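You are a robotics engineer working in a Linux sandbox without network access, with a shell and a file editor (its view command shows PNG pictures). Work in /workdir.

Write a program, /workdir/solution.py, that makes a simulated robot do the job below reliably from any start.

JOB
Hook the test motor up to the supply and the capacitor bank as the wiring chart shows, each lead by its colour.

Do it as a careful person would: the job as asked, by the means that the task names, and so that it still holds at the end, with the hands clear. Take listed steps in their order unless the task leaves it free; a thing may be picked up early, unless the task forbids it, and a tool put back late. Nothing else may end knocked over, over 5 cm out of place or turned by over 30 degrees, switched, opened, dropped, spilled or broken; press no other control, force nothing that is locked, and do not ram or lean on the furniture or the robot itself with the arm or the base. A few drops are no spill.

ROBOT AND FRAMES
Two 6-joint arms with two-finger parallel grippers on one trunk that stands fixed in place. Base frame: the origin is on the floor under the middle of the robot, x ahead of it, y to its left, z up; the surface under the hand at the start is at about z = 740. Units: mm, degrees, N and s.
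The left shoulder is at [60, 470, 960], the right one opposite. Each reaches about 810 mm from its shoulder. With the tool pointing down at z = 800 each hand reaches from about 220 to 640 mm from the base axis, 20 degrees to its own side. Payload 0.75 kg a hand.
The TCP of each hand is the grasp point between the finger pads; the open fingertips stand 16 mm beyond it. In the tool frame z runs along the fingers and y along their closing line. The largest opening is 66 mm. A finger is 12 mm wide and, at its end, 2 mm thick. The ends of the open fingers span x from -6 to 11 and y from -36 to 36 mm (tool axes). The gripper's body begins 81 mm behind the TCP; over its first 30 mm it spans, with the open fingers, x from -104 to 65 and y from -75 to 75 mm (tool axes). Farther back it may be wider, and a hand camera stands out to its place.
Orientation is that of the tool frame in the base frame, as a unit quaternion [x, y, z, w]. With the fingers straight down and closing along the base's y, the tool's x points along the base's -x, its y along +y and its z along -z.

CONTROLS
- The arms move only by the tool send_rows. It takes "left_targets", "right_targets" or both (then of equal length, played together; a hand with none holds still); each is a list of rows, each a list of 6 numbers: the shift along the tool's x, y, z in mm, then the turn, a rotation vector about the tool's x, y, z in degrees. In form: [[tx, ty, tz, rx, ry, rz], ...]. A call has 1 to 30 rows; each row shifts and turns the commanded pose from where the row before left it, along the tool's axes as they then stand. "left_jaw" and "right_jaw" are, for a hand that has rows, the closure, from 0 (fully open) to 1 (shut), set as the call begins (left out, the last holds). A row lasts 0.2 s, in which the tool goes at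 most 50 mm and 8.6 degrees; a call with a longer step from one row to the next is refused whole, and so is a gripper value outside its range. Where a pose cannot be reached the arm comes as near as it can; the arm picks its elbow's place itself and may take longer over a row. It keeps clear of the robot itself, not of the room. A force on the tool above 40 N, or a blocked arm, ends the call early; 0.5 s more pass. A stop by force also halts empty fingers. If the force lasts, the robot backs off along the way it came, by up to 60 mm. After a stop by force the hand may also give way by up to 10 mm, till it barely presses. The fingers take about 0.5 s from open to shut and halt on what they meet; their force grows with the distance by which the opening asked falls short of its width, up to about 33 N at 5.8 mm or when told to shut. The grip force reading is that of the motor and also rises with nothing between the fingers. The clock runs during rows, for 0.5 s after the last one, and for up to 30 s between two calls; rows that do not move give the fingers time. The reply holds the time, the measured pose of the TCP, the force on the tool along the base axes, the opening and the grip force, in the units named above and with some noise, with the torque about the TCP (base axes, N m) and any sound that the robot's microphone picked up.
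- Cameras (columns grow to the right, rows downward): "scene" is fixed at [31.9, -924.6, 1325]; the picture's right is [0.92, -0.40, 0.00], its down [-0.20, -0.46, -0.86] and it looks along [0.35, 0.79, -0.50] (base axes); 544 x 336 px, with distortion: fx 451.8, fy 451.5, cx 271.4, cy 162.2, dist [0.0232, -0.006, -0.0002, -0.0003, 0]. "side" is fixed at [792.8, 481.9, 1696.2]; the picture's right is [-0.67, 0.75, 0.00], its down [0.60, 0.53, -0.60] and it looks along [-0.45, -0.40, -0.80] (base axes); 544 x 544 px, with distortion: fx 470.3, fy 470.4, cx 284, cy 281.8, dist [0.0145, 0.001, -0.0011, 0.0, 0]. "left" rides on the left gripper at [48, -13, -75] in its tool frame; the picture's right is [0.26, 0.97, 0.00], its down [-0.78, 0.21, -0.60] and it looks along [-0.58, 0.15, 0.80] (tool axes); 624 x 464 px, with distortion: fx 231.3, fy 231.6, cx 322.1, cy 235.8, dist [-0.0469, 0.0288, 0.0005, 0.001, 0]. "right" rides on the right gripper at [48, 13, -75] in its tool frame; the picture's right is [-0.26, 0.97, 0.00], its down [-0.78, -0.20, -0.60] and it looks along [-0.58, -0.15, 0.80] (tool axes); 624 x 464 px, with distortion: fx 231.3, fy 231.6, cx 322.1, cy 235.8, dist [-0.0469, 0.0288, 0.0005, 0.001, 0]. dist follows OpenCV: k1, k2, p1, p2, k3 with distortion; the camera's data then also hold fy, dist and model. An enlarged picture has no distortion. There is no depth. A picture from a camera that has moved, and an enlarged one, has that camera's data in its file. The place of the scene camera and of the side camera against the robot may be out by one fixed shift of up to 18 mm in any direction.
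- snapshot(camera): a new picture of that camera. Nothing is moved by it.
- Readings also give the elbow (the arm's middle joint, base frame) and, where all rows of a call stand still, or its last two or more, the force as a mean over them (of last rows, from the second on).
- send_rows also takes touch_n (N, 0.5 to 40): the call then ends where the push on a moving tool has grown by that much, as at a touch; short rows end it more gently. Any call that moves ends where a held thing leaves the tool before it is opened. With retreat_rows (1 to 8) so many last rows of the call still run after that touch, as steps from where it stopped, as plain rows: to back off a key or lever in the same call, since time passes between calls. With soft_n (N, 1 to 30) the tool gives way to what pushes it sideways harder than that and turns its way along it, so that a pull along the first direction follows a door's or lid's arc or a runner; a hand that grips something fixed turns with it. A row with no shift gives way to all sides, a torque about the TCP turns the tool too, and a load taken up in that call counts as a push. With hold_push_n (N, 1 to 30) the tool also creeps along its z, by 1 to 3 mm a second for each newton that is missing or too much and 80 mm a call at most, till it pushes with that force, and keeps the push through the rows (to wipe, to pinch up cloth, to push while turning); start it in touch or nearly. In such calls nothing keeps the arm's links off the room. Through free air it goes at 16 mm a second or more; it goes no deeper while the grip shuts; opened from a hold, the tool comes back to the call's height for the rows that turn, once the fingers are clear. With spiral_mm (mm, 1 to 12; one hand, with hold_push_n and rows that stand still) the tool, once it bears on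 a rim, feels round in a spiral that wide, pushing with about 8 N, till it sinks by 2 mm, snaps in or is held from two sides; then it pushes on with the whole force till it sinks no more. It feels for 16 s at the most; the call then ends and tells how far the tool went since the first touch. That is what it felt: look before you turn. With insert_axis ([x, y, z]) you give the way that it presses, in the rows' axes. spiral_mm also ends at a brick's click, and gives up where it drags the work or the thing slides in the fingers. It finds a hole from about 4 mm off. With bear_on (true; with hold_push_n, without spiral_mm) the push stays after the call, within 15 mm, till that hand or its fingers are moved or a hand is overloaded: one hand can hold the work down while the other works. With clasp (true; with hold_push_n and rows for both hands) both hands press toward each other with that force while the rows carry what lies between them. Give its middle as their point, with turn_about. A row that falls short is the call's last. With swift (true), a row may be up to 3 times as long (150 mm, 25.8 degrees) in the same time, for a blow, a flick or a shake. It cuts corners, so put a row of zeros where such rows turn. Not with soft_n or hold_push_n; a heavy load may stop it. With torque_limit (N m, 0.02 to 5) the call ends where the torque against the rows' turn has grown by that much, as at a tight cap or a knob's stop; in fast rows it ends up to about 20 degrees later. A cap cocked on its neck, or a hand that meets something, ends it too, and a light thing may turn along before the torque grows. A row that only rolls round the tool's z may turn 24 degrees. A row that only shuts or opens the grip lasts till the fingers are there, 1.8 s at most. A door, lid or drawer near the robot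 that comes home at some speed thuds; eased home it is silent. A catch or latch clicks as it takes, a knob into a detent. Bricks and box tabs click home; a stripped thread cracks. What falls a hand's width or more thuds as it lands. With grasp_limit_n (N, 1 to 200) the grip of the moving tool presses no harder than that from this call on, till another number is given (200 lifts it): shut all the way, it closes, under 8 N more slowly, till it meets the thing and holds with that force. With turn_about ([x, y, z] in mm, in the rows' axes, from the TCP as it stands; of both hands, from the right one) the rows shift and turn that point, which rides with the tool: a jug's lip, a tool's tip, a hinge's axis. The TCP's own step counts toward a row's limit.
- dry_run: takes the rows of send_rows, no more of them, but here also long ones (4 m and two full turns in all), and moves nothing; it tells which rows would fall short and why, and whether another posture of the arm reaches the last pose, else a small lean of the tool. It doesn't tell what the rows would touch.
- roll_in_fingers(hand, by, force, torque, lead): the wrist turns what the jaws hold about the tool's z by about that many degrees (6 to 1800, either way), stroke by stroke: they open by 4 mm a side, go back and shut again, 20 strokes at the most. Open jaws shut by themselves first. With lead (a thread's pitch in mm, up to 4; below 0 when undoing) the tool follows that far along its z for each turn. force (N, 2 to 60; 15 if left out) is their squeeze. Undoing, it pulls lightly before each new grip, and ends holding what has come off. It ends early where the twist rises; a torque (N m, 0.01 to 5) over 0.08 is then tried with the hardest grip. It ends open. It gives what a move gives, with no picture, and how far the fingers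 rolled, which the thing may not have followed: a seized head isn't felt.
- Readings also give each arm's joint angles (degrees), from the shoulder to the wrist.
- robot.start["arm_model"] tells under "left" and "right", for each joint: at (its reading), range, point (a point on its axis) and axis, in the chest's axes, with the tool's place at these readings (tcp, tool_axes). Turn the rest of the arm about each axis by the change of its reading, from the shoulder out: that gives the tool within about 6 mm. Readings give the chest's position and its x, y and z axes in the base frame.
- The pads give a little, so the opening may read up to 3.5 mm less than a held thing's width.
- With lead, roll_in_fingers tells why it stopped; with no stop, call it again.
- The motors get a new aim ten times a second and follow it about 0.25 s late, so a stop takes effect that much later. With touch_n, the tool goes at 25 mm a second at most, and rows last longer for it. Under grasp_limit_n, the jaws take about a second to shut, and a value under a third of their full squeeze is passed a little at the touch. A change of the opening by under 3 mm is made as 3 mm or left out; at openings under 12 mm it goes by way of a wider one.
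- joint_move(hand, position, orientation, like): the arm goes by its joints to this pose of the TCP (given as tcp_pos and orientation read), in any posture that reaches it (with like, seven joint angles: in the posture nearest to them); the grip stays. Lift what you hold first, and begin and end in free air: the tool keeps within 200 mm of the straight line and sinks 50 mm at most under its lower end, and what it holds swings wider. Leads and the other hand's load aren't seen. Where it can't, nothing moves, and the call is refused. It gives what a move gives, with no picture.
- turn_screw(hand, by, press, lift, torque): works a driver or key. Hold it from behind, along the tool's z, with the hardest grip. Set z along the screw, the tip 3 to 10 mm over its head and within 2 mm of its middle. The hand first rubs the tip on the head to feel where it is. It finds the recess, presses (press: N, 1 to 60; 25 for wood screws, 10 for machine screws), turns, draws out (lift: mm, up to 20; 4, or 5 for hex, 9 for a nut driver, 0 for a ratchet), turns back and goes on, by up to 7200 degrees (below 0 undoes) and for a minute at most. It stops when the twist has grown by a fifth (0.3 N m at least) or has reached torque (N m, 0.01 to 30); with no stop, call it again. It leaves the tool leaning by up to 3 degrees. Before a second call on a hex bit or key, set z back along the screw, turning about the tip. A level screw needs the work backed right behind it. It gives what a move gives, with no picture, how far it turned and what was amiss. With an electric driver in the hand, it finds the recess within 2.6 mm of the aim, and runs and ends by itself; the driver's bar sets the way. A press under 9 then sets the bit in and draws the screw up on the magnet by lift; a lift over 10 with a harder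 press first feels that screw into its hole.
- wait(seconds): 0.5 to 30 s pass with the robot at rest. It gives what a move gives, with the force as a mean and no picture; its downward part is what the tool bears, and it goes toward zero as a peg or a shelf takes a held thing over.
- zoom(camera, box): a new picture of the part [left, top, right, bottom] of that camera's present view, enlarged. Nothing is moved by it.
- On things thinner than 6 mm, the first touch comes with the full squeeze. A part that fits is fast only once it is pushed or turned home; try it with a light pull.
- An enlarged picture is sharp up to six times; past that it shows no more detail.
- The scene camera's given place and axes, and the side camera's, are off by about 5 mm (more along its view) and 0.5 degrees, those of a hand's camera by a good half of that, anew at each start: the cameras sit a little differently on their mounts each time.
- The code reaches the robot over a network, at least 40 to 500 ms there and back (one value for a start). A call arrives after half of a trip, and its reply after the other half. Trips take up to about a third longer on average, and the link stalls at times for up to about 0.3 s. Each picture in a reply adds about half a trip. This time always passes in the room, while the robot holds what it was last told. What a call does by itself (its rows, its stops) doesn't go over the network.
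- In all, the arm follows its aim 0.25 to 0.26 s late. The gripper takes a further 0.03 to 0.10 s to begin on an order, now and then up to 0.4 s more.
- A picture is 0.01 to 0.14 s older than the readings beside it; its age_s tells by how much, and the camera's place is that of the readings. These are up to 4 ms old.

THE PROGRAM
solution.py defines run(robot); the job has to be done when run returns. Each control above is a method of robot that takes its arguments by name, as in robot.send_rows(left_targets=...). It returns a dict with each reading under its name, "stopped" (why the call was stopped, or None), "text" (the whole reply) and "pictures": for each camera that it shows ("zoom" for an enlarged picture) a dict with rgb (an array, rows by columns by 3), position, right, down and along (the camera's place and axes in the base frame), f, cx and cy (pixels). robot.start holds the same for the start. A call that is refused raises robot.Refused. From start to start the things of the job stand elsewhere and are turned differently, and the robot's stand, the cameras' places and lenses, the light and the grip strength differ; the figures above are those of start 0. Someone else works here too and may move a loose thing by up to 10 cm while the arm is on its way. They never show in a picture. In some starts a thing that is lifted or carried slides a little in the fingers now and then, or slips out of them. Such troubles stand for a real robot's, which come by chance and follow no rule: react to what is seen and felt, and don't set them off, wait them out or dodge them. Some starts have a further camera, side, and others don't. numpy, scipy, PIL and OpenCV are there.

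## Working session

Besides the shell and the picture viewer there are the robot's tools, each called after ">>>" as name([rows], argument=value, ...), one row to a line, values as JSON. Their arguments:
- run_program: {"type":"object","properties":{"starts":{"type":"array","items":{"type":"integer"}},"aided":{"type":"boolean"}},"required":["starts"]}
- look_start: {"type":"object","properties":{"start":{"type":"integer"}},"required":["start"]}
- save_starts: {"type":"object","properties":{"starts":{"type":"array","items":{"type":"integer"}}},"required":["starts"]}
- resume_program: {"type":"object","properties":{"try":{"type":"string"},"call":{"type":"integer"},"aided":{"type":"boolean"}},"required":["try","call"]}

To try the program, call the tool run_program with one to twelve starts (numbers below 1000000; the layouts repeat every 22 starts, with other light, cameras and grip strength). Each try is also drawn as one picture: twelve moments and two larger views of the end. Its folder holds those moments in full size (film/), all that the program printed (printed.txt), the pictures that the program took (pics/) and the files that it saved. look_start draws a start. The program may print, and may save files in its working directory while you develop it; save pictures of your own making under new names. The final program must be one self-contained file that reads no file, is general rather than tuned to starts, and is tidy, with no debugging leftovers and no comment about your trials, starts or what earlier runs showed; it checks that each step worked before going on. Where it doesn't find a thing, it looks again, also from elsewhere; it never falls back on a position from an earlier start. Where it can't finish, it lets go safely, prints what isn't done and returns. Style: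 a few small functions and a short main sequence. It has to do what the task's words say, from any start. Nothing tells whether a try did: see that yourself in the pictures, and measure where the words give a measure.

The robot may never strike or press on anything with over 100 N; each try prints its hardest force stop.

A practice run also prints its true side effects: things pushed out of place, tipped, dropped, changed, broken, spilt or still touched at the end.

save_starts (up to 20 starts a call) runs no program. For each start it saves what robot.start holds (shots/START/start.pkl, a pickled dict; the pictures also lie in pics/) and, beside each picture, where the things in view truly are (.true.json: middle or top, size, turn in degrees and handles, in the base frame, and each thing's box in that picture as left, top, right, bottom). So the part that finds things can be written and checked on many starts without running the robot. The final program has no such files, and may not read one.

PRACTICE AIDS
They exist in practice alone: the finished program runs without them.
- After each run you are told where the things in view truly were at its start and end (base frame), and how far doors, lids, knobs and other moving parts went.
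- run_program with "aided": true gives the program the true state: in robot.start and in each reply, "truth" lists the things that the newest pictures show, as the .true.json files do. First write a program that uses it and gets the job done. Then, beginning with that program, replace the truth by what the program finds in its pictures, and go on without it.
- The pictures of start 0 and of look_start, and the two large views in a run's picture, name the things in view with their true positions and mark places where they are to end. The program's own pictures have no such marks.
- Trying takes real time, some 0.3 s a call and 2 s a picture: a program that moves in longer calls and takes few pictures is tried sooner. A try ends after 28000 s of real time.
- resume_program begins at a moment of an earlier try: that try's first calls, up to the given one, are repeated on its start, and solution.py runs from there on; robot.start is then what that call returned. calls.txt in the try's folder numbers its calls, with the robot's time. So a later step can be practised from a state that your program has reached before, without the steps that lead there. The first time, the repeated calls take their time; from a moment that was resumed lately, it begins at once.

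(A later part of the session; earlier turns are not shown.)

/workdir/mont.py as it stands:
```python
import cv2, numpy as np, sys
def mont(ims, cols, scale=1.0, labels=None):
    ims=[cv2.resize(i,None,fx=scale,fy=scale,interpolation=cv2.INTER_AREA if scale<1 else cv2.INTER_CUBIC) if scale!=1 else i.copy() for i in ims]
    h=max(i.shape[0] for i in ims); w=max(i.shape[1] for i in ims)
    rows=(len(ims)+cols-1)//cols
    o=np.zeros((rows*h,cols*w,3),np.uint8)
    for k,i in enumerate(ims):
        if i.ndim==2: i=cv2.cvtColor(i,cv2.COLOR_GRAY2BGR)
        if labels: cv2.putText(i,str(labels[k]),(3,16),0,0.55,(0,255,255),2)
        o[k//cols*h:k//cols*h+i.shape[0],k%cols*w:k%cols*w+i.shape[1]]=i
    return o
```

View /workdir/v/a.png

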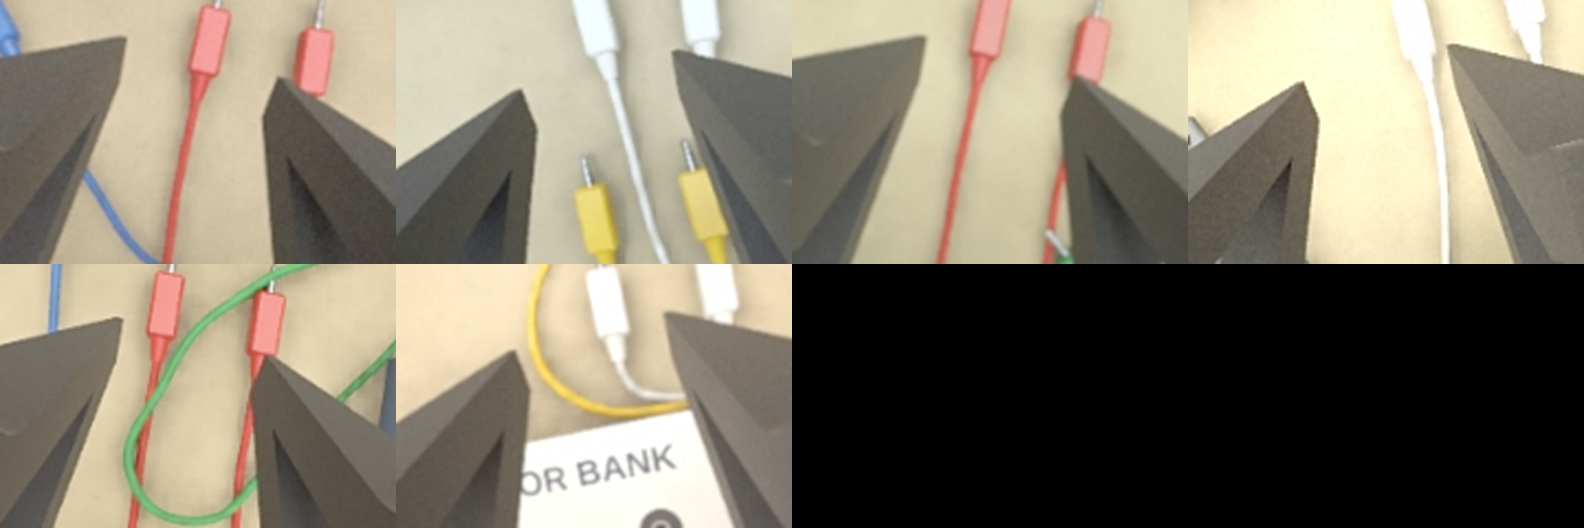

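```bash
cd /workdir; mkdir -p src; cat > src/a_geom.py <<'E'
import cv2
import numpy as np
from scipy import ndimage
from scipy.optimize import least_squares
from scipy.spatial.transform import Rotation

UP = np.array([0.0, 0.0, 1.0])
TABLE_Z = 740.0


def frame(rotation=np.eye(3), position=(0, 0, 0)):
    pose = np.eye(4)
    pose[:3, :3], pose[:3, 3] = rotation, position
    return pose


def shift(*vector):
    return frame(position=np.ravel(vector))


def turn(axis, degrees):
    c, s = np.cos(np.radians(degrees)), np.sin(np.radians(degrees))
    i, j = {"x": (1, 2), "y": (2, 0), "z": (0, 1)}[axis]
    pose = np.eye(4)
    pose[i, i], pose[i, j], pose[j, i], pose[j, j] = c, -s, s, c
    return pose


def twist(six):
    """The pose for a shift (mm) and a rotation vector (degrees)."""
    return frame(cv2.Rodrigues(np.radians(np.array(six[3:], float)))[0], six[:3])


def untwist(pose):
    return np.r_[pose[:3, 3], Rotation.from_matrix(pose[:3, :3]).as_rotvec(degrees=True)]


def place(pose, points):
    return np.asarray(points) @ pose[:3, :3].T + pose[:3, 3]


inv, norm = np.linalg.inv, np.linalg.norm


def block(xs, ys, zs):
    return np.array([(x, y, z) for x in xs for y in ys for z in zs], float)


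def ring(radius, z, corners=16):
    a = np.linspace(0, 2 * np.pi, corners, endpoint=False)
    return np.c_[radius * np.cos(a), radius * np.sin(a), np.full(corners, z)]


# A plug's frame lies in the middle of its body, with z along the pin.
BODY = np.vstack([block((-6.5, 6.5), (-5.5, 5.5), (-12, 12)), block((-5.5, 5.5), (-6.5, 6.5), (-12, 12)),
                  block((-5.5, 5.5), (-5.5, 5.5), (-13, 13))])
PIN = np.vstack([ring(2, 13), ring(2, 27), ring(1, 29)])
BOOT = np.vstack([ring(3.8, -13), ring(2.3, -22)])
PLUG = [BODY, PIN, BOOT]


def fingers(gap):
    """The two fingers as convex pieces in the tool frame."""
    tip = np.array([(5.5, 0, 16.5), (-5.5, 0, 16.5), (5.5, 1.5, 16.5), (-5.5, 1.5, 16.5),
                    (5.5, 0, -20), (-13, 0, -20), (5.5, 17, -20), (-13, 17, -20)])
    root = np.vstack([tip[4:], block((8, -22), (0, 33), (-45, -70)), block((6, -15), (30,), (-30,))])
    return [(part + (0, gap / 2, 0)) * (1, side, 1) for side in (1, -1) for part in (tip, root)]
E
cat > src/b_view.py <<'E'


class View:
    """A picture with its camera's pose, as the arm's readings have it."""

    def __init__(self, picture, camera=None, hand=None, gap=None):
        self.picture, self.hand, self.gap = picture, hand, gap
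        self.camera = camera_pose(picture) if camera is None else camera
        self.size = np.array(picture["rgb"].shape[1::-1])
        logs = np.log(cv2.GaussianBlur(picture["rgb"].astype(np.float32), (0, 0), 0.8) + 6)
        self.tones = logs @ np.float32([[1, -0.5, 1 / 3], [-1, -0.5, 1 / 3], [0, 1, 1 / 3]])
        self.hidden = np.zeros(logs.shape[:2], np.float32)
        if hand is not None:
            self.hidden = self.cover([place(hand, part) for part in fingers(gap)])

    def project(self, points):
        local = (points - self.camera[:3, 3]) @ self.camera[:3, :3]
        depth = np.maximum(local[..., 2], 1)
        x, y = local[..., 0] / depth, local[..., 1] / depth
        p = self.picture
        if "dist" in p:
            k1, k2, p1, p2, _ = p["dist"]
            r = np.minimum(x * x + y * y, 4)
            gain = 1 + k1 * r + k2 * r * r
            x, y = x * gain + 2 * p1 * x * y + p2 * (r + 2 * x * x), y * gain + p1 * (r + 2 * y * y) + 2 * p2 * x * y
        return np.stack([p["f"] * x + p["cx"], p.get("fy", p["f"]) * y + p["cy"]], -1)

    def cover(self, parts):
        """The pixels that these convex pieces cover."""
        mask = np.zeros(self.size[::-1], np.float32)
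        for part in parts:
            corners = self.project(part).clip(-2e4, 2e4).astype(np.int32)
            cv2.fillConvexPoly(mask, cv2.convexHull(corners), 1)
        return mask

    def pixels_per_mm(self, point):
        return self.picture["f"] / max((point - self.camera[:3, 3]) @ self.camera[:3, 2], 1)


def camera_pose(picture):
    axes = np.c_[picture["right"], picture["down"], picture["along"]]
    return frame(Rotation.from_matrix(axes).as_matrix(), picture["position"])


def sample(image, pixels, outside=0):
    return cv2.remap(image, np.float32(pixels), None, cv2.INTER_LINEAR, borderValue=(outside,) * 3)


def outline(view, parts, pose, spacing):
    """Points on the visible silhouette of convex pieces, their outward normals in the picture, and their pieces."""
    hulls = [view.project(place(pose, part)).astype(np.float32) for part in parts]
    order = [cv2.convexHull(hull, returnPoints=False)[:, 0] for hull in hulls]
    points, normals, pieces = [], [], []
    for k, (part, hull, ring_order) in enumerate(zip(parts, hulls, order)):
        corners, flat = part[np.r_[ring_order, ring_order[0]]], hull[np.r_[ring_order, ring_order[0]]]
        steps = np.diff(flat, axis=0)
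        run = np.r_[0, np.cumsum(norm(steps, axis=1))]
        if run[-1] < 4:
            continue
        at = np.linspace(0, run[-1], int(np.clip(run[-1] / spacing, 8, 120)), endpoint=False) + 0.01
        edge = np.searchsorted(run, at) - 1
        share = ((at - run[edge]) / (run[edge + 1] - run[edge]))[:, None]
        pixels = flat[edge] + share * steps[edge]
        free = np.ones(len(at), bool)
        for j, other in enumerate(hulls):
            if j != k and np.all(other.min(0) < flat.max(0) + 2) and np.all(other.max(0) > flat.min(0) - 2):
                free &= [cv2.pointPolygonTest(other[order[j]], (float(u), float(v)), True) < -1.5 for u, v in pixels]
        points.append((corners[edge] + share * (corners[edge + 1] - corners[edge]))[free])
        normals.append((steps[edge][:, ::-1] * (1, -1) / norm(steps[edge], axis=1)[:, None])[free])
        pieces.append(np.full(free.sum(), k))
    if not points:
        return np.zeros((0, 3)), np.zeros((0, 2)), np.zeros(0, int)
    return np.vstack(points), np.vstack(normals), np.concatenate(pieces)


def find_edges(view, points, normals, reach, strength):
    """For each outline point the best edge within reach (pixels) along its normal; NaN where there is none."""
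    offsets = np.arange(-np.ceil(reach) - 3, np.ceil(reach) + 3.1, 0.5)
    pixels = view.project(points)
    lines = pixels[:, None] + offsets[:, None] * normals[:, None]
    score = strength(view, lines)
    usable = ndimage.maximum_filter1d(sample(view.hidden, lines, 1), 11, axis=1) < 0.1
    peak = (score >= ndimage.maximum_filter1d(score, 5, axis=1)) & usable & (np.abs(offsets) <= reach)
    best = np.argmax(score * peak * (1 - 0.4 * (offsets / reach) ** 2), axis=1).clip(1, len(offsets) - 2)
    before, top, after = (score[np.arange(len(best)), best + k] for k in (-1, 0, 1))
    offset = offsets[best] + 0.25 * (after - before) / np.maximum(2 * top - before - after, 1e-6)
    found = peak[np.arange(len(best)), best] & (top > 1)
    return np.where(found, (pixels * normals).sum(1) + offset, np.nan), usable[:, len(offsets) // 2]


def fit_shape(views, parts, guess, spread, strength, reaches, start=None):
    """Moves a shape onto the edges in the views.

    The pose may leave the guess by about spread (mm and degrees, in the shape's axes); reaches are the search
    widths of the rounds in mm. Gives the pose, and for each piece the share of its visible outline on an edge.
    """
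    spread = np.array(spread, float)
    x = np.zeros(6) if start is None else untwist(inv(guess) @ start) / spread
    for reach in reaches:
        pose, seen = guess @ twist(x * spread), []
        for view in views:
            scale = np.median([view.pixels_per_mm(place(pose, part).mean(0)) for part in parts])
            points, normals, pieces = outline(view, parts, pose, max(scale, 2))
            if len(points):
                width = max(reach * scale, 2)
                goal, visible = find_edges(view, place(pose, points), normals, width, strength)
                seen.append((view, points[visible], normals[visible], goal[visible], pieces[visible], width))
        if not seen:
            return pose, np.zeros(len(parts))

        def misses(x):
            pose = guess @ twist(x * spread)
            return np.concatenate([((view.project(place(pose, points)) * normals).sum(1) - goal) / width
                                   for view, points, normals, goal, _, width in seen])

        def costs(x):
            miss = np.nan_to_num(misses(x)) * 3
            return np.r_[np.sign(miss) * np.sqrt(np.log1p(miss ** 2)) * 0.5, x]

        x = least_squares(costs, x, diff_step=None, max_nfev=12).x
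    hit, pieces = np.abs(misses(x)) < 0.6, np.concatenate([s[4] for s in seen])
    shares = np.bincount(pieces, hit, len(parts)) / np.maximum(np.bincount(pieces, minlength=len(parts)), 8)
    return guess @ twist(x * spread), shares


def slopes(view, lines):
    return ndimage.gaussian_filter1d(sample(view.tones, lines), 1.5, axis=1, order=1)


def colour_edge(view, lines):
    return norm(slopes(view, lines) * (1, 1, 0.3), axis=2) / 0.008


def dark_edge(view, lines):
    bright = np.exp(sample(view.tones, lines)[..., 2])
    return ndimage.gaussian_filter1d(bright, 1.5, axis=1, order=1) / (bright.max(1, keepdims=True) * 0.02)
E
cat > src/c_find.py <<'E'


def ramp(value, low, high):
    return np.clip((value - low) / (high - low), 0, 1)


def colour_map(view, colour, table):
    """How much each pixel looks like a lead of this colour, judged against the bench top's tint."""
    red, blue = view.tones[..., 0] - table[0], view.tones[..., 1] - table[1]
    bench = (np.abs(red) < 0.06) & (np.abs(blue) < 0.1)
    bright = view.tones[..., 2] - np.median(view.tones[..., 2][bench] if bench.mean() > 0.03 else view.tones[..., 2])
    grey = ramp(blue, 0.08, 0.2) * ramp(blue, 0.6, 0.45) * ramp(np.abs(red + 0.08), 0.25, 0.15)
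    return np.float32({
        "red": ramp(red, 0.2, 0.4),
        "blue": ramp(blue, 0.45, 0.65) * ramp(red, -0.12, -0.22) * ramp(bright, -1.1, -0.8),
        "green": ramp(red, -0.22, -0.4) * ramp(blue, 0.5, 0.35),
        "yellow": ramp(blue, -0.12, -0.3) * ramp(red, 0.35, 0.25),
        "white": grey * ramp(bright, -0.25, -0.05),
        "black": ramp(blue, 0.02, 0.15) * ramp(blue, 0.6, 0.45) * ramp(np.abs(red), 0.35, 0.25) * ramp(bright, -0.25, -0.45),
    }[colour]) * (1 - view.hidden)


def top_view(view, image, low, high, z, scale, outside=0):
    """The image as seen from straight above on the plane at z, and that plane's points."""
    x, y = np.meshgrid(np.arange(low[0], high[0], 1 / scale), np.arange(low[1], high[1], 1 / scale), indexing="ij")
    points = np.stack([x, y, np.full_like(x, z)], -1)
    return sample(image, view.project(points), outside), points


def lying(position, heading):
    """The pose of a plug that lies flat, its pin toward the heading and its x up."""
    return shift(position) @ turn("z", heading) @ turn("y", 90) @ turn("z", 180)


PLUG_SPOTS = [(block((-9, -4.5, 0, 4.5, 9), (-4, 0, 4), (0,)), 1.0), (block((-16, -19, -22), (0,), (0,)), 0.4),
              (block((-8, 0, 8), (-12, 12), (0,)), -0.5), (block((19, 23), (-5, 5), (0,)), -0.4),
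              (block((-21,), (-8, 8), (0,)), -0.2), (block((20, 24, 34), (0,), (0,)), -0.3)]


def spot_plugs(view, likeness, low, high, z):
    """Poses of plug-shaped patches that lie flat at height z, with their scores, the best first."""
    flat, points = top_view(view, likeness, low, high, z, 1)
    thick = cv2.blur(flat, (9, 9))
    labels, count = ndimage.label(thick > 0.62)
    flat, found = cv2.GaussianBlur(flat, (0, 0), 1), []
    headings = np.arange(0, 360, 6)
    turns = np.array([turn("z", heading)[:2, :2] for heading in headings])
    for k, box in enumerate(ndimage.find_objects(labels), 1):
        cells = np.argwhere(labels[box] == k) + (box[0].start, box[1].start)
        if not 12 < len(cells) < 2500:
            continue
        cells = cells[np.all(cells % 2 == 0, axis=1)]
        if not len(cells):
            continue
        score = 0
        for spots, weight in PLUG_SPOTS:
            at = cells[:, None, None] + spots[:, :2] @ turns.transpose(0, 2, 1)
            score = score + weight * ndimage.map_coordinates(flat, np.moveaxis(at, -1, 0), order=1).mean(-1)
        while score.max() > 0.6:
            i, j = np.unravel_index(score.argmax(), score.shape)
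            found.append((score[i, j], lying(points[tuple(cells[i])], headings[j])))
            local = (cells - cells[i]) @ turns[j]
            score[(np.abs(local[:, 0]) < 26) & (np.abs(local[:, 1]) < 12)] = 0
    return sorted(found, key=lambda item: -item[0])
E
cat > dev.py <<'E'
import glob,pickle,json,time,sys
exec(''.join(open(f).read() for f in sorted(glob.glob('/workdir/src/[a-y]_*.py'))))
from mont import mont
np.set_printoptions(precision=2,suppress=True,linewidth=200)
def draw(view,parts,pose,im=None,col=(255,0,255)):
    im=view.picture['rgb'][...,::-1].copy() if im is None else im
    for part in parts:
        h=cv2.convexHull((view.project(place(pose,part))*16).clip(-1e6,1e6).astype(np.int32)); cv2.polylines(im,[h],True,col,1,cv2.LINE_AA,4)
    return im
def crop(view,im,point,mm=40,out=260):
    u=view.project(np.array(point)); s=out/(2*mm*view.pixels_per_mm(np.array(point)))
    return cv2.warpAffine(im,np.array([[s,0,out/2-s*u[0]],[0,s,out/2-s*u[1]]]),(out,out))
E
cat > t1.py <<'E'
from dev import *
ims=[]
for f in sorted(glob.glob('runs/005*/data.pkl')):
    for d in pickle.load(open(f,'rb'))['data']:
        if d['tag']!='hoverz' or not d['plug']: continue
        t=time.time()
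        v=View(d['pic'],hand=frame(d['pose'][1],d['pose'][0]),gap=d['gap']); table=np.median(v.tones.reshape(-1,3),0)
        like=colour_map(v,d['colour'],table); T=lying(d['plug']['centre'],d['plug']['yaw']+90)@shift(0,0,-8); c=T[:3,3]
        F=spot_plugs(v,like,c-80,c+80,746.5)
        if not F: print(f,d['colour'],'none'); ims.append(crop(v,v.picture['rgb'][...,::-1],c)); continue
        sc,g=min(F,key=lambda a:norm(a[1][:3,3]-c))
        p,sh=fit_shape([v],PLUG,g,[10,10,10,20,4,4],colour_edge,[3,2,1,.5])
        print(f[9:16],d['hand'],d['colour'],[round(a[0],2) for a in F],untwist(inv(T)@p),sh,round(time.time()-t,2))
        ims.append(crop(v,draw(v,PLUG,p,draw(v,fingers(v.gap),v.hand,col=(0,255,255))),p[:3,3],32))
cv2.imwrite('v/a.png',mont(ims[:21],7))
E
python3 t1.py
```

```text
start0/ left red [np.float32(1.4), np.float32(1.22)] [-1.22 11.84  3.89  0.89 -2.63 -3.1 ] [0.97 0.14 0.42] 0.06
start0/ left blue [np.float32(1.37), np.float32(1.05)] [ 3.24  9.98 -2.36 -8.48 -0.5  -1.73] [0.25 0.07 0.62] 0.05
start0/ left green [np.float32(1.39), np.float32(1.39), np.float32(0.81)] [ 4.01 13.35  3.12  0.19 -1.42 -6.5 ] [1.   0.   0.15] 0.05
start0/ right white [np.float32(1.37), np.float32(1.35)] [ 7.81 -6.7   1.53  5.3  -1.06  0.57] [0.72 0.33 0.37] 0.05
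start0/ right black [np.float32(1.35), np.float32(1.19), np.float32(1.06), np.float32(0.75)] [ -3.07 -13.78   1.88   2.85  -2.66   7.01] [0.96 0.1  0.42] 0.05
start16 left red [np.float32(1.4), np.float32(1.29)] [-6.07  3.4   1.11 -0.15 -0.09 -3.59] [0.94 0.   0.53] 0.05
start16 left blue [np.float32(1.39), np.float32(1.08)] [-4.07  2.94  2.79 -3.5  -0.92 -2.22] [0.63 0.4  0.58] 0.05
start16 left green [np.float32(1.39), np.float32(1.1)] [10.63  1.62 -1.13 -2.16  1.85  0.39] [0.63 0.35 0.65] 0.05
start16 right white [np.float32(1.38), np.float32(1.26), np.float32(1.2), np.float32(0.93), np.float32(0.88)] [ 9.1   4.6  -0.6   5.77 -0.55  2.23] [0.69 0.4  0.5 ] 0.06
start16 right black [np.float32(1.32), np.float32(1.23), np.float32(1.02), np.float32(0.78)] [-4.4   8.35 -2.15  3.58  0.07  1.82] [0.96 0.   0.5 ] 0.06
start19 left red [np.float32(1.38), np.float32(1.27)] [-3.72 -7.74 -1.99  4.13  1.75  4.3 ] [0.51 0.45 0.4 ] 0.05
start19 left blue [np.float32(1.38), np.float32(1.31)] [-6.16 -6.68 -1.23  4.96  0.74 -0.21] [0.78 0.42 0.4 ] 0.05
start19 left green [np.float32(1.39), np.float32(1.26)] [-6.27 -5.11 -2.3   5.12  0.39 -0.1 ] [0.75 0.42 0.4 ] 0.05
start19 right white [np.float32(1.36), np.float32(1.29)] [ 4.87  1.2  -5.86 -1.01 -1.45 -2.27] [0.88 0.03 0.45] 0.05
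start19 right black [np.float32(1.34), np.float32(1.34), np.float32(1.17), np.float32(1.04)] [-8.28  0.92  1.72 -2.82 -0.63  2.46] [0.93 0.23 0.37] 0.05
start20 left blue [np.float32(1.39), np.float32(1.39)] [-5.34  1.53  3.75 -0.65 -0.98 -5.01] [0.96 0.4  0.05] 0.05
start20 left green [np.float32(1.39), np.float32(1.39)] [-5.33  0.05  5.55 -1.11 -0.89 -3.24] [0.99 0.03 0.05] 0.05
start20 right white [np.float32(1.36), np.float32(1.36)] [ 8.29  5.01 -1.92  0.79  0.41  3.46] [0.69 0.37 0.35] 0.05
start20 right black [np.float32(1.33), np.float32(1.2), np.float32(1.13), np.float32(0.82)] [-18.92   5.49   4.35  -0.67  -0.27   4.66] [0.75 0.43 0.16] 0.06
start4/ left red [np.float32(1.4), np.float32(1.22), np.float32(0.93)] [ 2.89  5.92  9.28 -3.26 -3.74 -2.77] [0.96 0.14 0.11] 0.05
start4/ left blue [np.float32(1.39), np.float32(0.67)] [-4.77  9.16 -2.4  -3.8  -1.83 -8.75] [0.85 0.43 0.37] 0.05
start4/ left green [np.float32(1.4), np.float32(0.99)] [ 3.09 10.44  6.74 -3.6  -3.82 -4.48] [0.94 0.14 0.26] 0.05
start4/ right white [np.float32(1.36), np.float32(1.35), np.float32(1.33)] [ 1.59 13.44  8.39 -4.46 -0.34 -1.03] [0.34 0.1  0.2 ] 0.06
start4/ right black [np.float32(1.36), np.float32(1.17), np.float32(1.14), np.float32(0.7)] [ 1.12  4.29 22.94  0.56 -1.83  4.59] [0.97 0.07 0.11] 0.05
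start4/ right yellow [np.float32(1.4), np.float32(1.4), np.float32(0.88), np.float32(0.82)] [-3.84  8.65  8.   -1.11 -0.44  2.17] [0.94 0.07 0.45] 0.05
start5/ left red [np.float32(1.39), np.float32(1.15)] [-8.44  8.84  1.75 -1.24  0.42 -6.72] [0.91 0.4  0.4 ] 0.06
start5/ left blue [np.float32(1.39), np.float32(0.97)] [-7.51 12.84  1.82 -2.78 -1.31 -7.53] [0.91 0.43 0.11] 0.05
start5/ left green [np.float32(1.4), np.float32(1.39)] [-2.92 19.79 12.99 -1.16 -2.75 -5.62] [0.91 0.57 0.42] 0.05
start5/ right white [np.float32(1.38), np.float32(1.37), np.float32(1.27), np.float32(0.89), np.float32(0.8)] [ 0.5   8.37  3.25  1.92 -0.24 -1.17] [0.91 0.03 0.  ] 0.06
start5/ right black [np.float32(1.35), np.float32(1.1), np.float32(1.03), np.float32(0.88), np.float32(0.77)] [-19.26   1.63   4.05   2.97  -0.99   0.05] [0.54 0.4  0.4 ] 0.05
start7/ left red [np.float32(1.4), np.float32(1.37)] [ 3.71  4.76  3.34  0.06 -4.71 -3.64] [0.91 0.11 0.05] 0.06
start7/ left blue [np.float32(1.38), np.float32(0.96)] [ 0.54  5.63 -3.02 -2.54 -0.92 -4.02] [0.7 0.4 0.5] 0.05
start7/ left green [np.float32(1.4), np.float32(1.22)] [ 4.03  6.39  2.06  2.46 -2.04 -3.78] [0.78 0.57 0.42] 0.05
start7/ right white [np.float32(1.38), np.float32(1.37), np.float32(1.3), np.float32(0.81)] [11.53 -7.36  5.03  4.18 -0.54  1.16] [0.75 0.37 0.4 ] 0.06
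start7/ right black [np.float32(1.32), np.float32(1.27), np.float32(1.24), np.float32(1.02), np.float32(0.69)] [ -3.82 -11.59   5.47   2.37  -3.36   5.87] [0.93 0.1  0.53] 0.06
```

View /workdir/v/a.png

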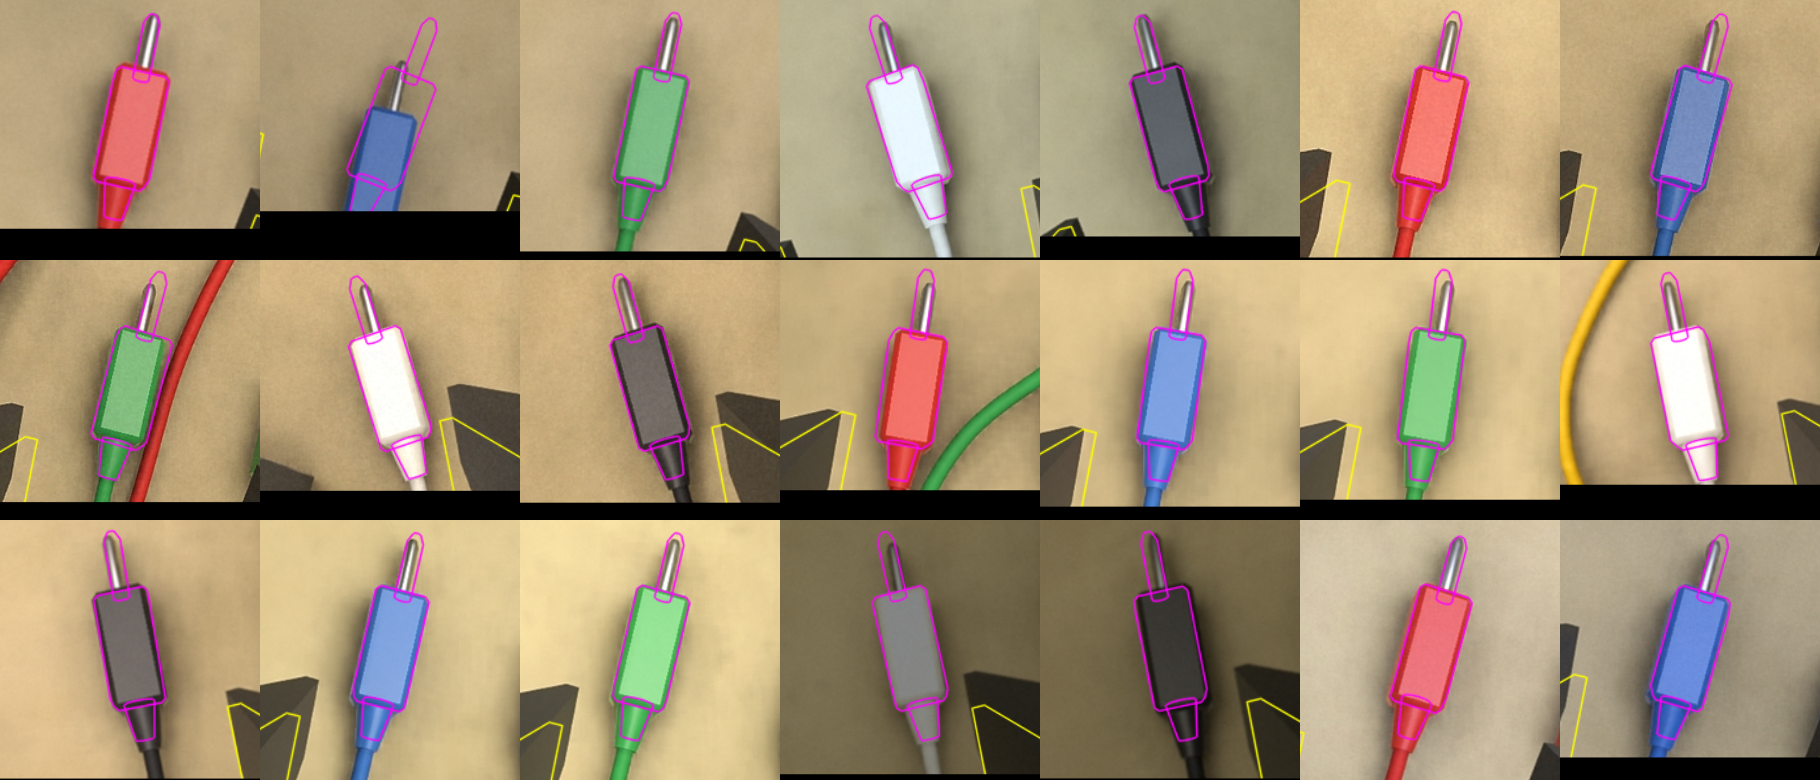

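```bash
cd /workdir; python3 - <<'E'
s=open('src/b_view.py').read()
a=s.index("        def costs(x):"); b=s.index("    hit, pieces =")
s=s[:a]+'''        for _ in range(5):
            miss = misses(x)
            good = np.isfinite(miss)
            slope = np.array([misses(x + 0.01 * e) - miss for e in np.eye(6)]).T[good] / 0.01
            weighted = slope.T * 3 / (1 + (miss[good] / 0.4) ** 2)
            x = x - np.linalg.solve(weighted @ slope + np.eye(6), weighted @ miss[good] + x)
'''+s[b:]
open('src/b_view.py','w').write(s)
E
cat > t2.py <<'E'
from dev import *
V=[]
for f in sorted(glob.glob('runs/005*/data.pkl')):
    for d in pickle.load(open(f,'rb'))['data']:
        if d['tag']!='hoverz' or not d['plug']: continue
        v=View(d['pic'],hand=frame(d['pose'][1],d['pose'][0]),gap=d['gap']); table=np.median(v.tones.reshape(-1,3),0)
        like=colour_map(v,d['colour'],table); T=lying(d['plug']['centre'],d['plug']['yaw']+90)@shift(0,0,-8); c=T[:3,3]
        F=spot_plugs(v,like,c-80,c+80,746.5); sc,g=min(F,key=lambda a:norm(a[1][:3,3]-c))
        if sc>1.3: V.append((v,g,T))
def model(L=14,ch=1.2,r=2,taper=2,b0=4.5,b1=2.8,bl=10):
    w=6.5;i=w-ch
    return [np.vstack([block((-w,w),(-i,i),(-L+ch,L-ch)),block((-i,i),(-w,w),(-L+ch,L-ch)),block((-i,i),(-i,i),(-L,L))]),
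      np.vstack([ring(r,L),ring(r,42-L-taper),ring(1,42-L)]),np.vstack([ring(b0,-L),ring(b1,-L-bl)])]
def ev(show=False,**k):
    M=model(**k); S=[];ims=[]
    for v,g,T in V:
        p,sh=fit_shape([v],M,g,[10,10,10,20,4,4],colour_edge,[3,2,1,.5,.3]); S.append(np.r_[sh,untwist(inv(T)@p)])
        if show: ims.append(crop(v,draw(v,M,p),p[:3,3],32,360))
    print(k,np.mean(S,0),np.std(S,0)[3:])
    if show: cv2.imwrite('v/a.png',mont(ims[:10],5))
for k in [{},dict(L=13),dict(L=13.5),dict(L=14.5),dict(L=15),dict(ch=.8),dict(ch=1.6),dict(r=1.8),dict(r=2.2),dict(b0=4),dict(b0=5),dict(b1=2.4),dict(b1=3.2)]: ev(**k)
ev(True)
E
python3 t2.py
```

```text
{} [ 0.92  0.19  0.82 -6.05  4.12  3.53 -0.22 -0.63 -0.55] [7.05 7.4  3.84 2.32 2.39 2.7 ]
{'L': 13} [ 0.89  0.25  0.78 -0.41  3.96  2.54 -0.51 -1.66 -1.55] [6.85 7.16 3.86 2.79 1.77 3.99]
{'L': 13.5} [ 0.93  0.17  0.8  -3.24  4.05  2.99 -0.39 -1.55 -1.19] [6.21 7.24 3.88 2.54 2.07 2.92]
{'L': 14.5} [ 0.9   0.17  0.83 -8.06  4.19  3.93 -0.09  1.28 -0.29] [7.65 7.5  3.71 2.27 1.94 2.48]
{'L': 15} [ 0.84  0.17  0.85 -9.56  4.28  4.39 -0.15  0.16  0.01] [8.31 7.58 3.79 2.3  1.4  2.39]
{'ch': 0.8} [ 0.89  0.18  0.84 -6.77  4.14  3.71 -0.17 -0.36 -0.7 ] [6.48 7.51 3.97 2.31 2.56 2.45]
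{'ch': 1.6} [ 0.94  0.19  0.84 -4.48  4.07  3.14 -0.26 -1.74 -0.69] [5.99 7.29 3.71 2.35 2.17 3.  ]
{'r': 1.8} [ 0.93  0.21  0.83 -6.36  4.11  3.61 -0.23 -0.66 -0.83] [6.87 7.43 3.85 2.42 1.73 2.4 ]
{'r': 2.2} [ 0.92  0.13  0.84 -5.94  4.13  3.5  -0.28 -0.63 -0.69] [7.08 7.38 3.83 2.17 2.09 2.68]
{'b0': 4} [ 0.89  0.19  0.78 -4.05  4.08  2.92 -0.19 -0.86 -0.67] [6.05 7.33 3.76 2.31 2.41 3.01]
{'b0': 5} [ 0.95  0.2   0.76 -8.36  4.19  4.11 -0.08 -0.91  0.01] [6.85 7.47 3.71 2.21 2.19 2.81]
{'b1': 2.4} [ 0.89  0.19  0.84 -3.62  4.06  2.77 -0.16 -0.48 -0.92] [6.21 7.28 3.85 2.39 2.6  2.82]
{'b1': 3.2} [ 0.93  0.19  0.75 -8.7   4.22  4.23 -0.28 -1.04 -0.11] [6.64 7.55 3.8  2.54 2.33 2.75]
{} [ 0.92  0.19  0.82 -6.05  4.12  3.53 -0.22 -0.63 -0.55] [7.05 7.4  3.84 2.32 2.39 2.7 ]
```

View /workdir/v/a.png

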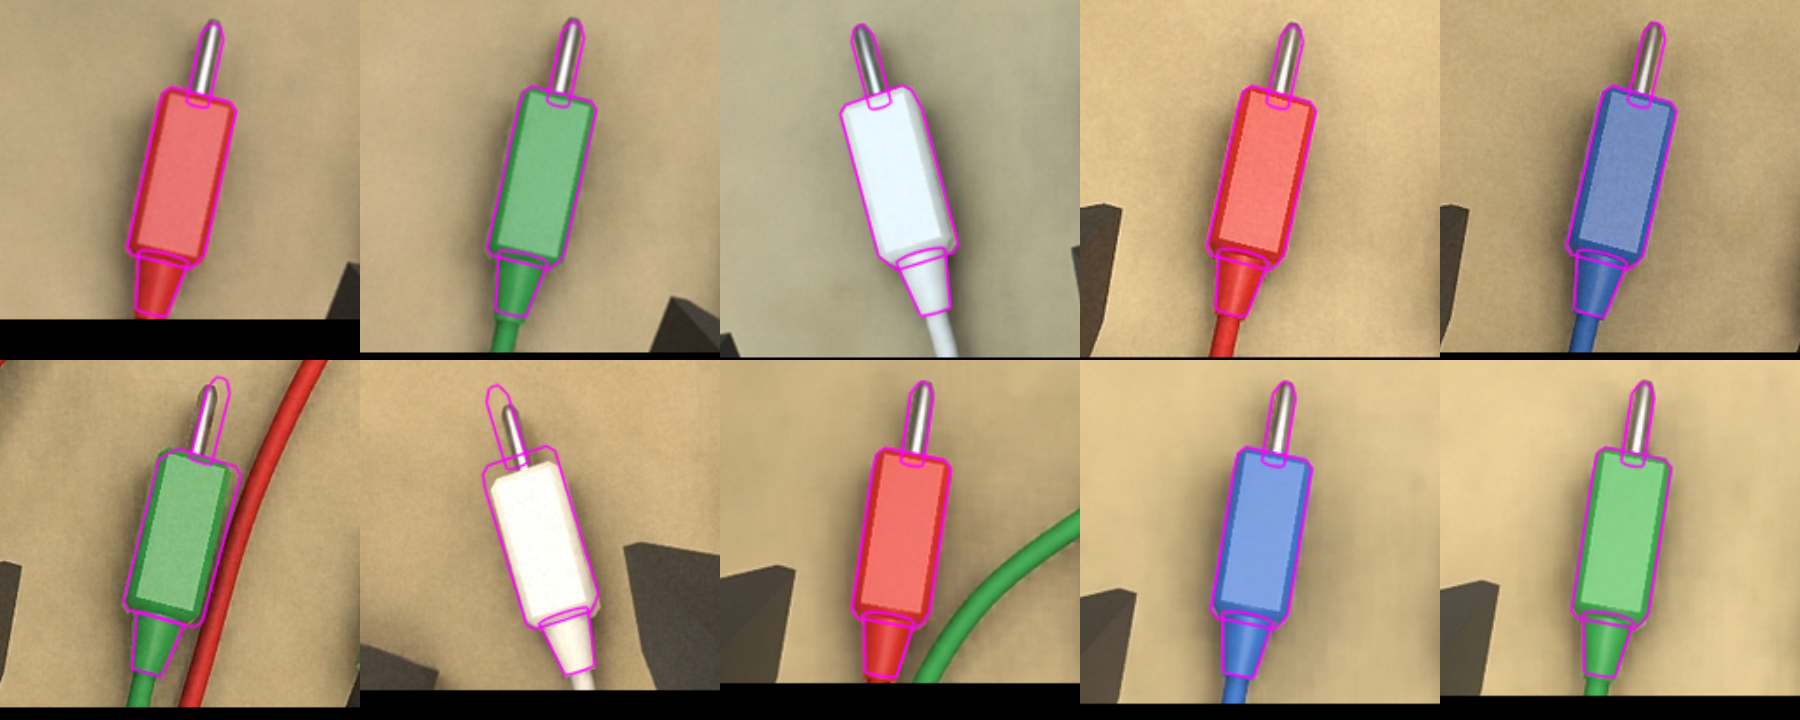

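```bash
cd /workdir; python3 - <<'E'
s=open('src/b_view.py').read()
s=s.replace("def find_edges(view, points, normals, reach, strength):","def find_edges(view, points, normals, pieces, reach, strength):")
s=s.replace("score = strength(view, lines)","score = strength(view, lines, pieces)")
s=s.replace("find_edges(view, place(pose, points), normals, width, strength)","find_edges(view, place(pose, points), normals, pieces, width, strength)")
s=s[:s.index("def slopes(")]+'''def dark_edge(view, lines, pieces=None):
    """Edge strength for things that are darker than what surrounds them."""
    bright = np.exp(sample(view.tones, lines)[..., 2])
    return ndimage.gaussian_filter1d(bright, 1.5, axis=1, order=1) / (bright.max(1, keepdims=True) * 0.01)


def plug_edge(colour):
    """Edge strength for a plug: its colour ends at the rim of body and boot, and the pin's rim is dark."""
    def strength(view, lines, pieces):
        change = norm(ndimage.gaussian_filter1d(sample(view.tones, lines), 1.5, axis=1, order=1) * (1, 1, 0.25), axis=2)
        likeness = ndimage.uniform_filter1d(sample(view.likeness(colour), lines), 5, axis=1)
        ends = np.roll(likeness, 5, axis=1) * (1 - np.roll(likeness, -5, axis=1))
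        return np.where(pieces[:, None] == 1, dark_edge(view, lines), np.minimum(change, 0.05 + change / 4) * (0.1 + ends) / 0.006)
    return strength
'''
s=s.replace("def __init__(self, picture, camera=None, hand=None, gap=None):\n        self.picture, self.hand, self.gap = picture, hand, gap",
"def __init__(self, picture, camera=None, hand=None, gap=None, tint=None):\n        self.picture, self.hand, self.gap, self.tint, self.maps = picture, hand, gap, tint, {}")
s=s.replace("    def pixels_per_mm(","""    def likeness(self, colour):
        if colour not in self.maps:
            self.maps[colour] = colour_map(self, colour, self.tint)
        return self.maps[colour]

    def pixels_per_mm(""")
open('src/b_view.py','w').write(s)
s=open('src/a_geom.py').read()
a=s.index("BODY ="); b=s.index("PLUG =")
s=s[:a]+'''BODY = np.vstack([block((-6.5, 6.5), (-5.2, 5.2), (-12.7, 12.7)), block((-5.2, 5.2), (-6.5, 6.5), (-12.7, 12.7)),
                  block((-5.2, 5.2), (-5.2, 5.2), (-14, 14))])
PIN = np.vstack([ring(2, 14), ring(2, 26), ring(1, 28)])
BOOT = np.vstack([ring(4.4, -14), ring(2.6, -24)])
'''+s[b:]
open('src/a_geom.py','w').write(s)
E
cat > src/d_panel.py <<'E'


# The panel's frame lies in the motor's middle rear socket, with the base frame's axes.
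BOXES = {"supply": (165, 8, "115 V,230 V,N,AUX,TEMP,EARTH"), "motor": (0, 0, "U1,U2,Z1,TH,PE,Z2"),
         "capacitor": (-165, 8, "COM,12 uF,16 uF,20 uF,25 uF,30 uF")}
SOCKETS = {label: np.array([-40.0 * (k // 3), y + 42 * (1 - k % 3), z])
           for y, z, labels in BOXES.values() for k, label in enumerate(labels.split(","))}
SOCKET_RINGS = [ring(7.5, 0, 24) + at for at in SOCKETS.values()]
PANEL_Z = 790.0


def search_panel(view, guess, spread, rounds=7, count=3000):
    """The pose near the guess at which the most sockets fall on dark rings in white; and how many do."""
    bright = np.exp(view.tones[..., 2])
    white = np.percentile(bright[view.hidden < 0.5], 97)
    dark = np.float32(1 - ramp(bright / white, 0.35, 0.7))
    centres = np.array(list(SOCKETS.values()))
    inner, outer = ring(4.8, 0, 6), np.array([(11, 0, 0), (8, 8, 0), (8, -8, 0), (0, 11, 0), (0, -11, 0), (0, 20, 0), (0, -20, 0)])
    spots = (centres[:, None] + np.vstack([inner, outer])).reshape(-1, 3)
    pivot = view.camera[:3, 3] * 0.3 + place(guess, centres).mean(0) * 0 + 0.7 * view.hand[:3, 3]
    spots, spread = place(guess, spots) - pivot, np.array(spread, float)
    random = np.random.default_rng(0)
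    x = random.normal(size=(4 * count, 6))
    for k in range(rounds):
        turns = Rotation.from_rotvec(x[:, 3:] * spread[3:], degrees=True).as_matrix()
        pixels = view.project(spots @ turns.transpose(0, 2, 1) + (x[:, :3] * spread[:3] + pivot)[:, None])
        shade = sample(dark, pixels, 1).reshape(len(x), len(centres), -1)
        rings = np.clip(shade[..., :len(inner)].mean(-1) - shade[..., len(inner):].mean(-1), 0, 1) ** 2
        score = rings.sum(1) - 0.04 * (x ** 2).sum(1)
        best = np.argsort(-score)[:max(count // 20 >> k, 10)]
        top, matches = x[best[0]], rings[best[0]]
        x = x[random.choice(best, count)] + random.normal(size=(count, 6)) * 0.5 * 0.6 ** k * random.random((count, 1))
        x[0] = top
    return shift(pivot) @ twist(top * spread) @ shift(-pivot) @ guess, matches
E
cat > t3.py <<'E'
from dev import *
ims=[];out=[]
U2={0:(346,-43),4:(512,-52),5:(470,0),7:(446,-3),16:(392,-50),19:(464,-44),20:(442,-3)}
for s,u in U2.items():
    for d in pickle.load(open(f'runs/005_start{s}/data.pkl','rb'))['data']:
        if not d['tag'].startswith('boxtop'): continue
        t=time.time()
        v=View(d['pic'],hand=frame(d['pose'][1],d['pose'][0]),gap=d['gap'])
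        g,m=search_panel(v,shift(*u,790),[8,8,8,3,3,3])
        p,sh=fit_shape([v],SOCKET_RINGS,g,[10,10,10,4,4,4],dark_edge,[2.5,1.5,.7])
        E=inv(p)@v.hand; H=inv(shift(*u,790))@v.hand
        print(s,d['hand'],d['tag'],(m>.4).sum(),(sh>.6).sum(),E[:3,3]-H[:3,3],untwist(E@inv(H))[3:],round(time.time()-t,1))
        if d['tag']=='boxtopz' and (sh>.6).sum()>9:
            v.camera=inv(p)@v.camera
            if len(ims)<2: ims.append(top_view(v,draw(v,SOCKET_RINGS,np.eye(4)),(-90,-250),(60,250),8 if ims else 0,3)[0][::-1,::-1].copy())
for im in ims:
    for y in range(-250,250,10): cv2.line(im,((250-y)*3,0),((250-y)*3,20 if y%50==0 else 8),(0,0,255))
    for x in range(-90,60,10): cv2.line(im,(0,(60-x)*3),(20 if x%50==0 else 8,(60-x)*3),(0,0,255))
cv2.imwrite('v/a.png',mont(ims,1))
E
python3 t3.py
```

```text
0 left boxtop 9 9 [ 4.8  16.21  1.39] [ 3.45  3.03 -0.06] 0.6
0 left boxtopz 8 7 [12.33 18.24 -1.4 ] [ 2.86  4.98 -0.17] 0.2
0 left boxtop 10 10 [-2.15 17.3   0.98] [ 3.33  0.36 -0.41] 0.3
0 left boxtop 8 7 [-4.07 17.45 -0.24] [ 2.73 -6.23  0.7 ] 0.3
0 right boxtop 15 15 [-1.43  1.41  4.37] [1.57 5.13 0.95] 0.3
0 right boxtopz 13 13 [-3.62  1.09  5.28] [1.61 4.58 1.03] 0.2
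0 right boxtop 11 11 [-5.64  0.48  5.38] [ 0.77  3.22 -0.24] 0.4
0 right boxtop 7 10 [ 1.69 -5.65 -0.86] [-0.52  1.62 -2.83] 0.3
4 left boxtop 7 13 [13.25  5.49  5.31] [-1.22  2.58  0.88] 0.3
4 left boxtopz 8 9 [5.85 6.67 2.28] [-1.52  0.56  0.7 ] 0.2
4 left boxtop 10 12 [14.02  4.    3.22] [-1.05  2.21  2.28] 0.3
4 left boxtop 4 14 [19.05 13.33  0.61] [-0.56  1.7   3.83] 0.3
4 right boxtop 16 16 [ 6.12  7.34 -0.44] [ 1.8  -2.56 -1.3 ] 0.3
4 right boxtopz 14 14 [ 4.33  7.84 -0.95] [ 1.66 -3.05 -1.35] 0.4
4 right boxtop 14 16 [4.99 8.58 2.31] [ 2.26 -2.03 -1.23] 0.4
4 right boxtop 10 17 [-1.16 10.58  2.3 ] [ 2.8  -0.18  0.5 ] 0.3
5 left boxtop 6 12 [13.08  7.79  6.21] [-3.67  1.23 -2.74] 0.3
5 left boxtopz 8 8 [7.71 3.52 6.74] [-2.73 -0.07 -2.62] 0.2
5 left boxtop 8 8 [13.76  6.58  6.62] [-2.1   0.82 -1.3 ] 0.3
5 left boxtop 6 12 [13.37 13.56  1.55] [-0.13  1.42 -0.19] 0.3
5 right boxtop 12 12 [14.33 13.65  7.29] [-0.02 -2.25 -3.68] 0.3
5 right boxtopz 8 8 [10.59 14.63  6.89] [-0.25 -3.19 -3.68] 0.2
5 right boxtop 8 8 [12.14 12.56  9.19] [ 1.33 -1.63 -3.25] 0.3
5 right boxtop 11 12 [ 8.32 16.75  7.93] [ 2.94 -0.24 -2.04] 0.3
7 left boxtop 14 18 [-9.84  2.15 -0.66] [-0.45  0.31 -2.91] 0.3
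7 left boxtopz 13 14 [-11.84   1.5   -1.01] [-0.33 -0.26 -2.94] 0.2
7 left boxtop 12 12 [-4.46  1.86 -1.86] [ 0.24 -0.01 -2.11] 0.3
7 left boxtop 14 18 [ 0.58  6.76 -3.43] [ 2.1  -0.53 -0.38] 0.4
7 right boxtop 11 16 [-4.33 -3.5   4.16] [-0.72  0.88 -0.92] 0.3
7 right boxtopz 12 12 [-9.73 -3.1   3.95] [-0.82 -0.42 -0.91] 0.2
7 right boxtop 11 11 [-7.34 -2.46  2.51] [-0.98  0.35 -1.43] 0.3
7 right boxtop 11 18 [-0.34 -5.65  2.48] [-0.68 -0.01 -2.6 ] 0.3
16 left boxtop 15 15 [-12.02   2.11   5.18] [-2.41  1.85 -2.03] 0.3
16 left boxtopz 12 12 [-13.47   1.52   5.64] [-2.31  1.46 -2.05] 0.2
16 left boxtop 11 11 [-13.49   2.99   4.43] [-2.01  0.35 -1.27] 0.4
16 left boxtop 18 18 [-11.36   6.7    1.3 ] [-0.03  1.21  0.12] 0.3
16 right boxtop 17 17 [-10.65  -8.18   6.17] [ 0.34  3.07 -2.88] 0.3
16 right boxtopz 14 14 [-12.    -8.06   6.75] [ 0.29  2.76 -2.85] 0.2
16 right boxtop 12 13 [-11.27 -10.33   3.63] [ 0.65  2.32 -3.76] 0.3
16 right boxtop 17 17 [ -3.98 -16.86  -0.3 ] [ 0.71  1.99 -5.27] 0.3
19 left boxtop 14 15 [4.72 5.05 4.83] [ 1.71 -2.47 -1.45] 0.3
19 left boxtopz 12 12 [3.33 5.66 4.3 ] [ 1.54 -2.91 -1.64] 0.3
19 left boxtop 11 11 [6.89 8.46 2.48] [ 1.79 -2.91 -2.  ] 0.3
19 left boxtop 8 18 [2.07 5.75 1.24] [ 1.62 -2.51 -2.76] 0.3
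19 right boxtop 18 18 [9.91 6.4  3.54] [-1.85 -2.06 -0.34] 0.3
19 right boxtopz 14 14 [6.48 6.6  3.35] [-1.91 -2.91 -0.36] 0.2
19 right boxtop 11 12 [10.01  5.77  2.87] [-1.56 -1.84  0.47] 0.3
19 right boxtop 13 17 [10.64  9.68  4.23] [-0.66 -2.    1.17] 0.3
20 left boxtop 17 17 [-13.25  -4.62   4.9 ] [-0.06 -0.76  0.94] 0.4
20 left boxtopz 13 14 [-15.83  -5.6    4.35] [ 0.13 -1.49  1.01] 0.2
20 left boxtop 11 12 [-14.48  -4.72   4.28] [-0.11 -0.92  1.05] 0.3
20 left boxtop 15 18 [-14.74  -4.17   3.07] [-0.62 -0.29  0.8 ] 0.3
20 right boxtop 10 16 [-11.73  -0.24   1.1 ] [-2.07 -4.34 -1.06] 0.3
20 right boxtopz 12 12 [-13.77  -0.69   1.68] [-2.02 -4.77 -0.89] 0.2
20 right boxtop 12 12 [-10.14   1.21   3.16] [-1.33 -3.31  0.17] 0.4
20 right boxtop 9 18 [-13.62   6.46   5.97] [ 0.09 -2.77  1.8 ] 0.3
```

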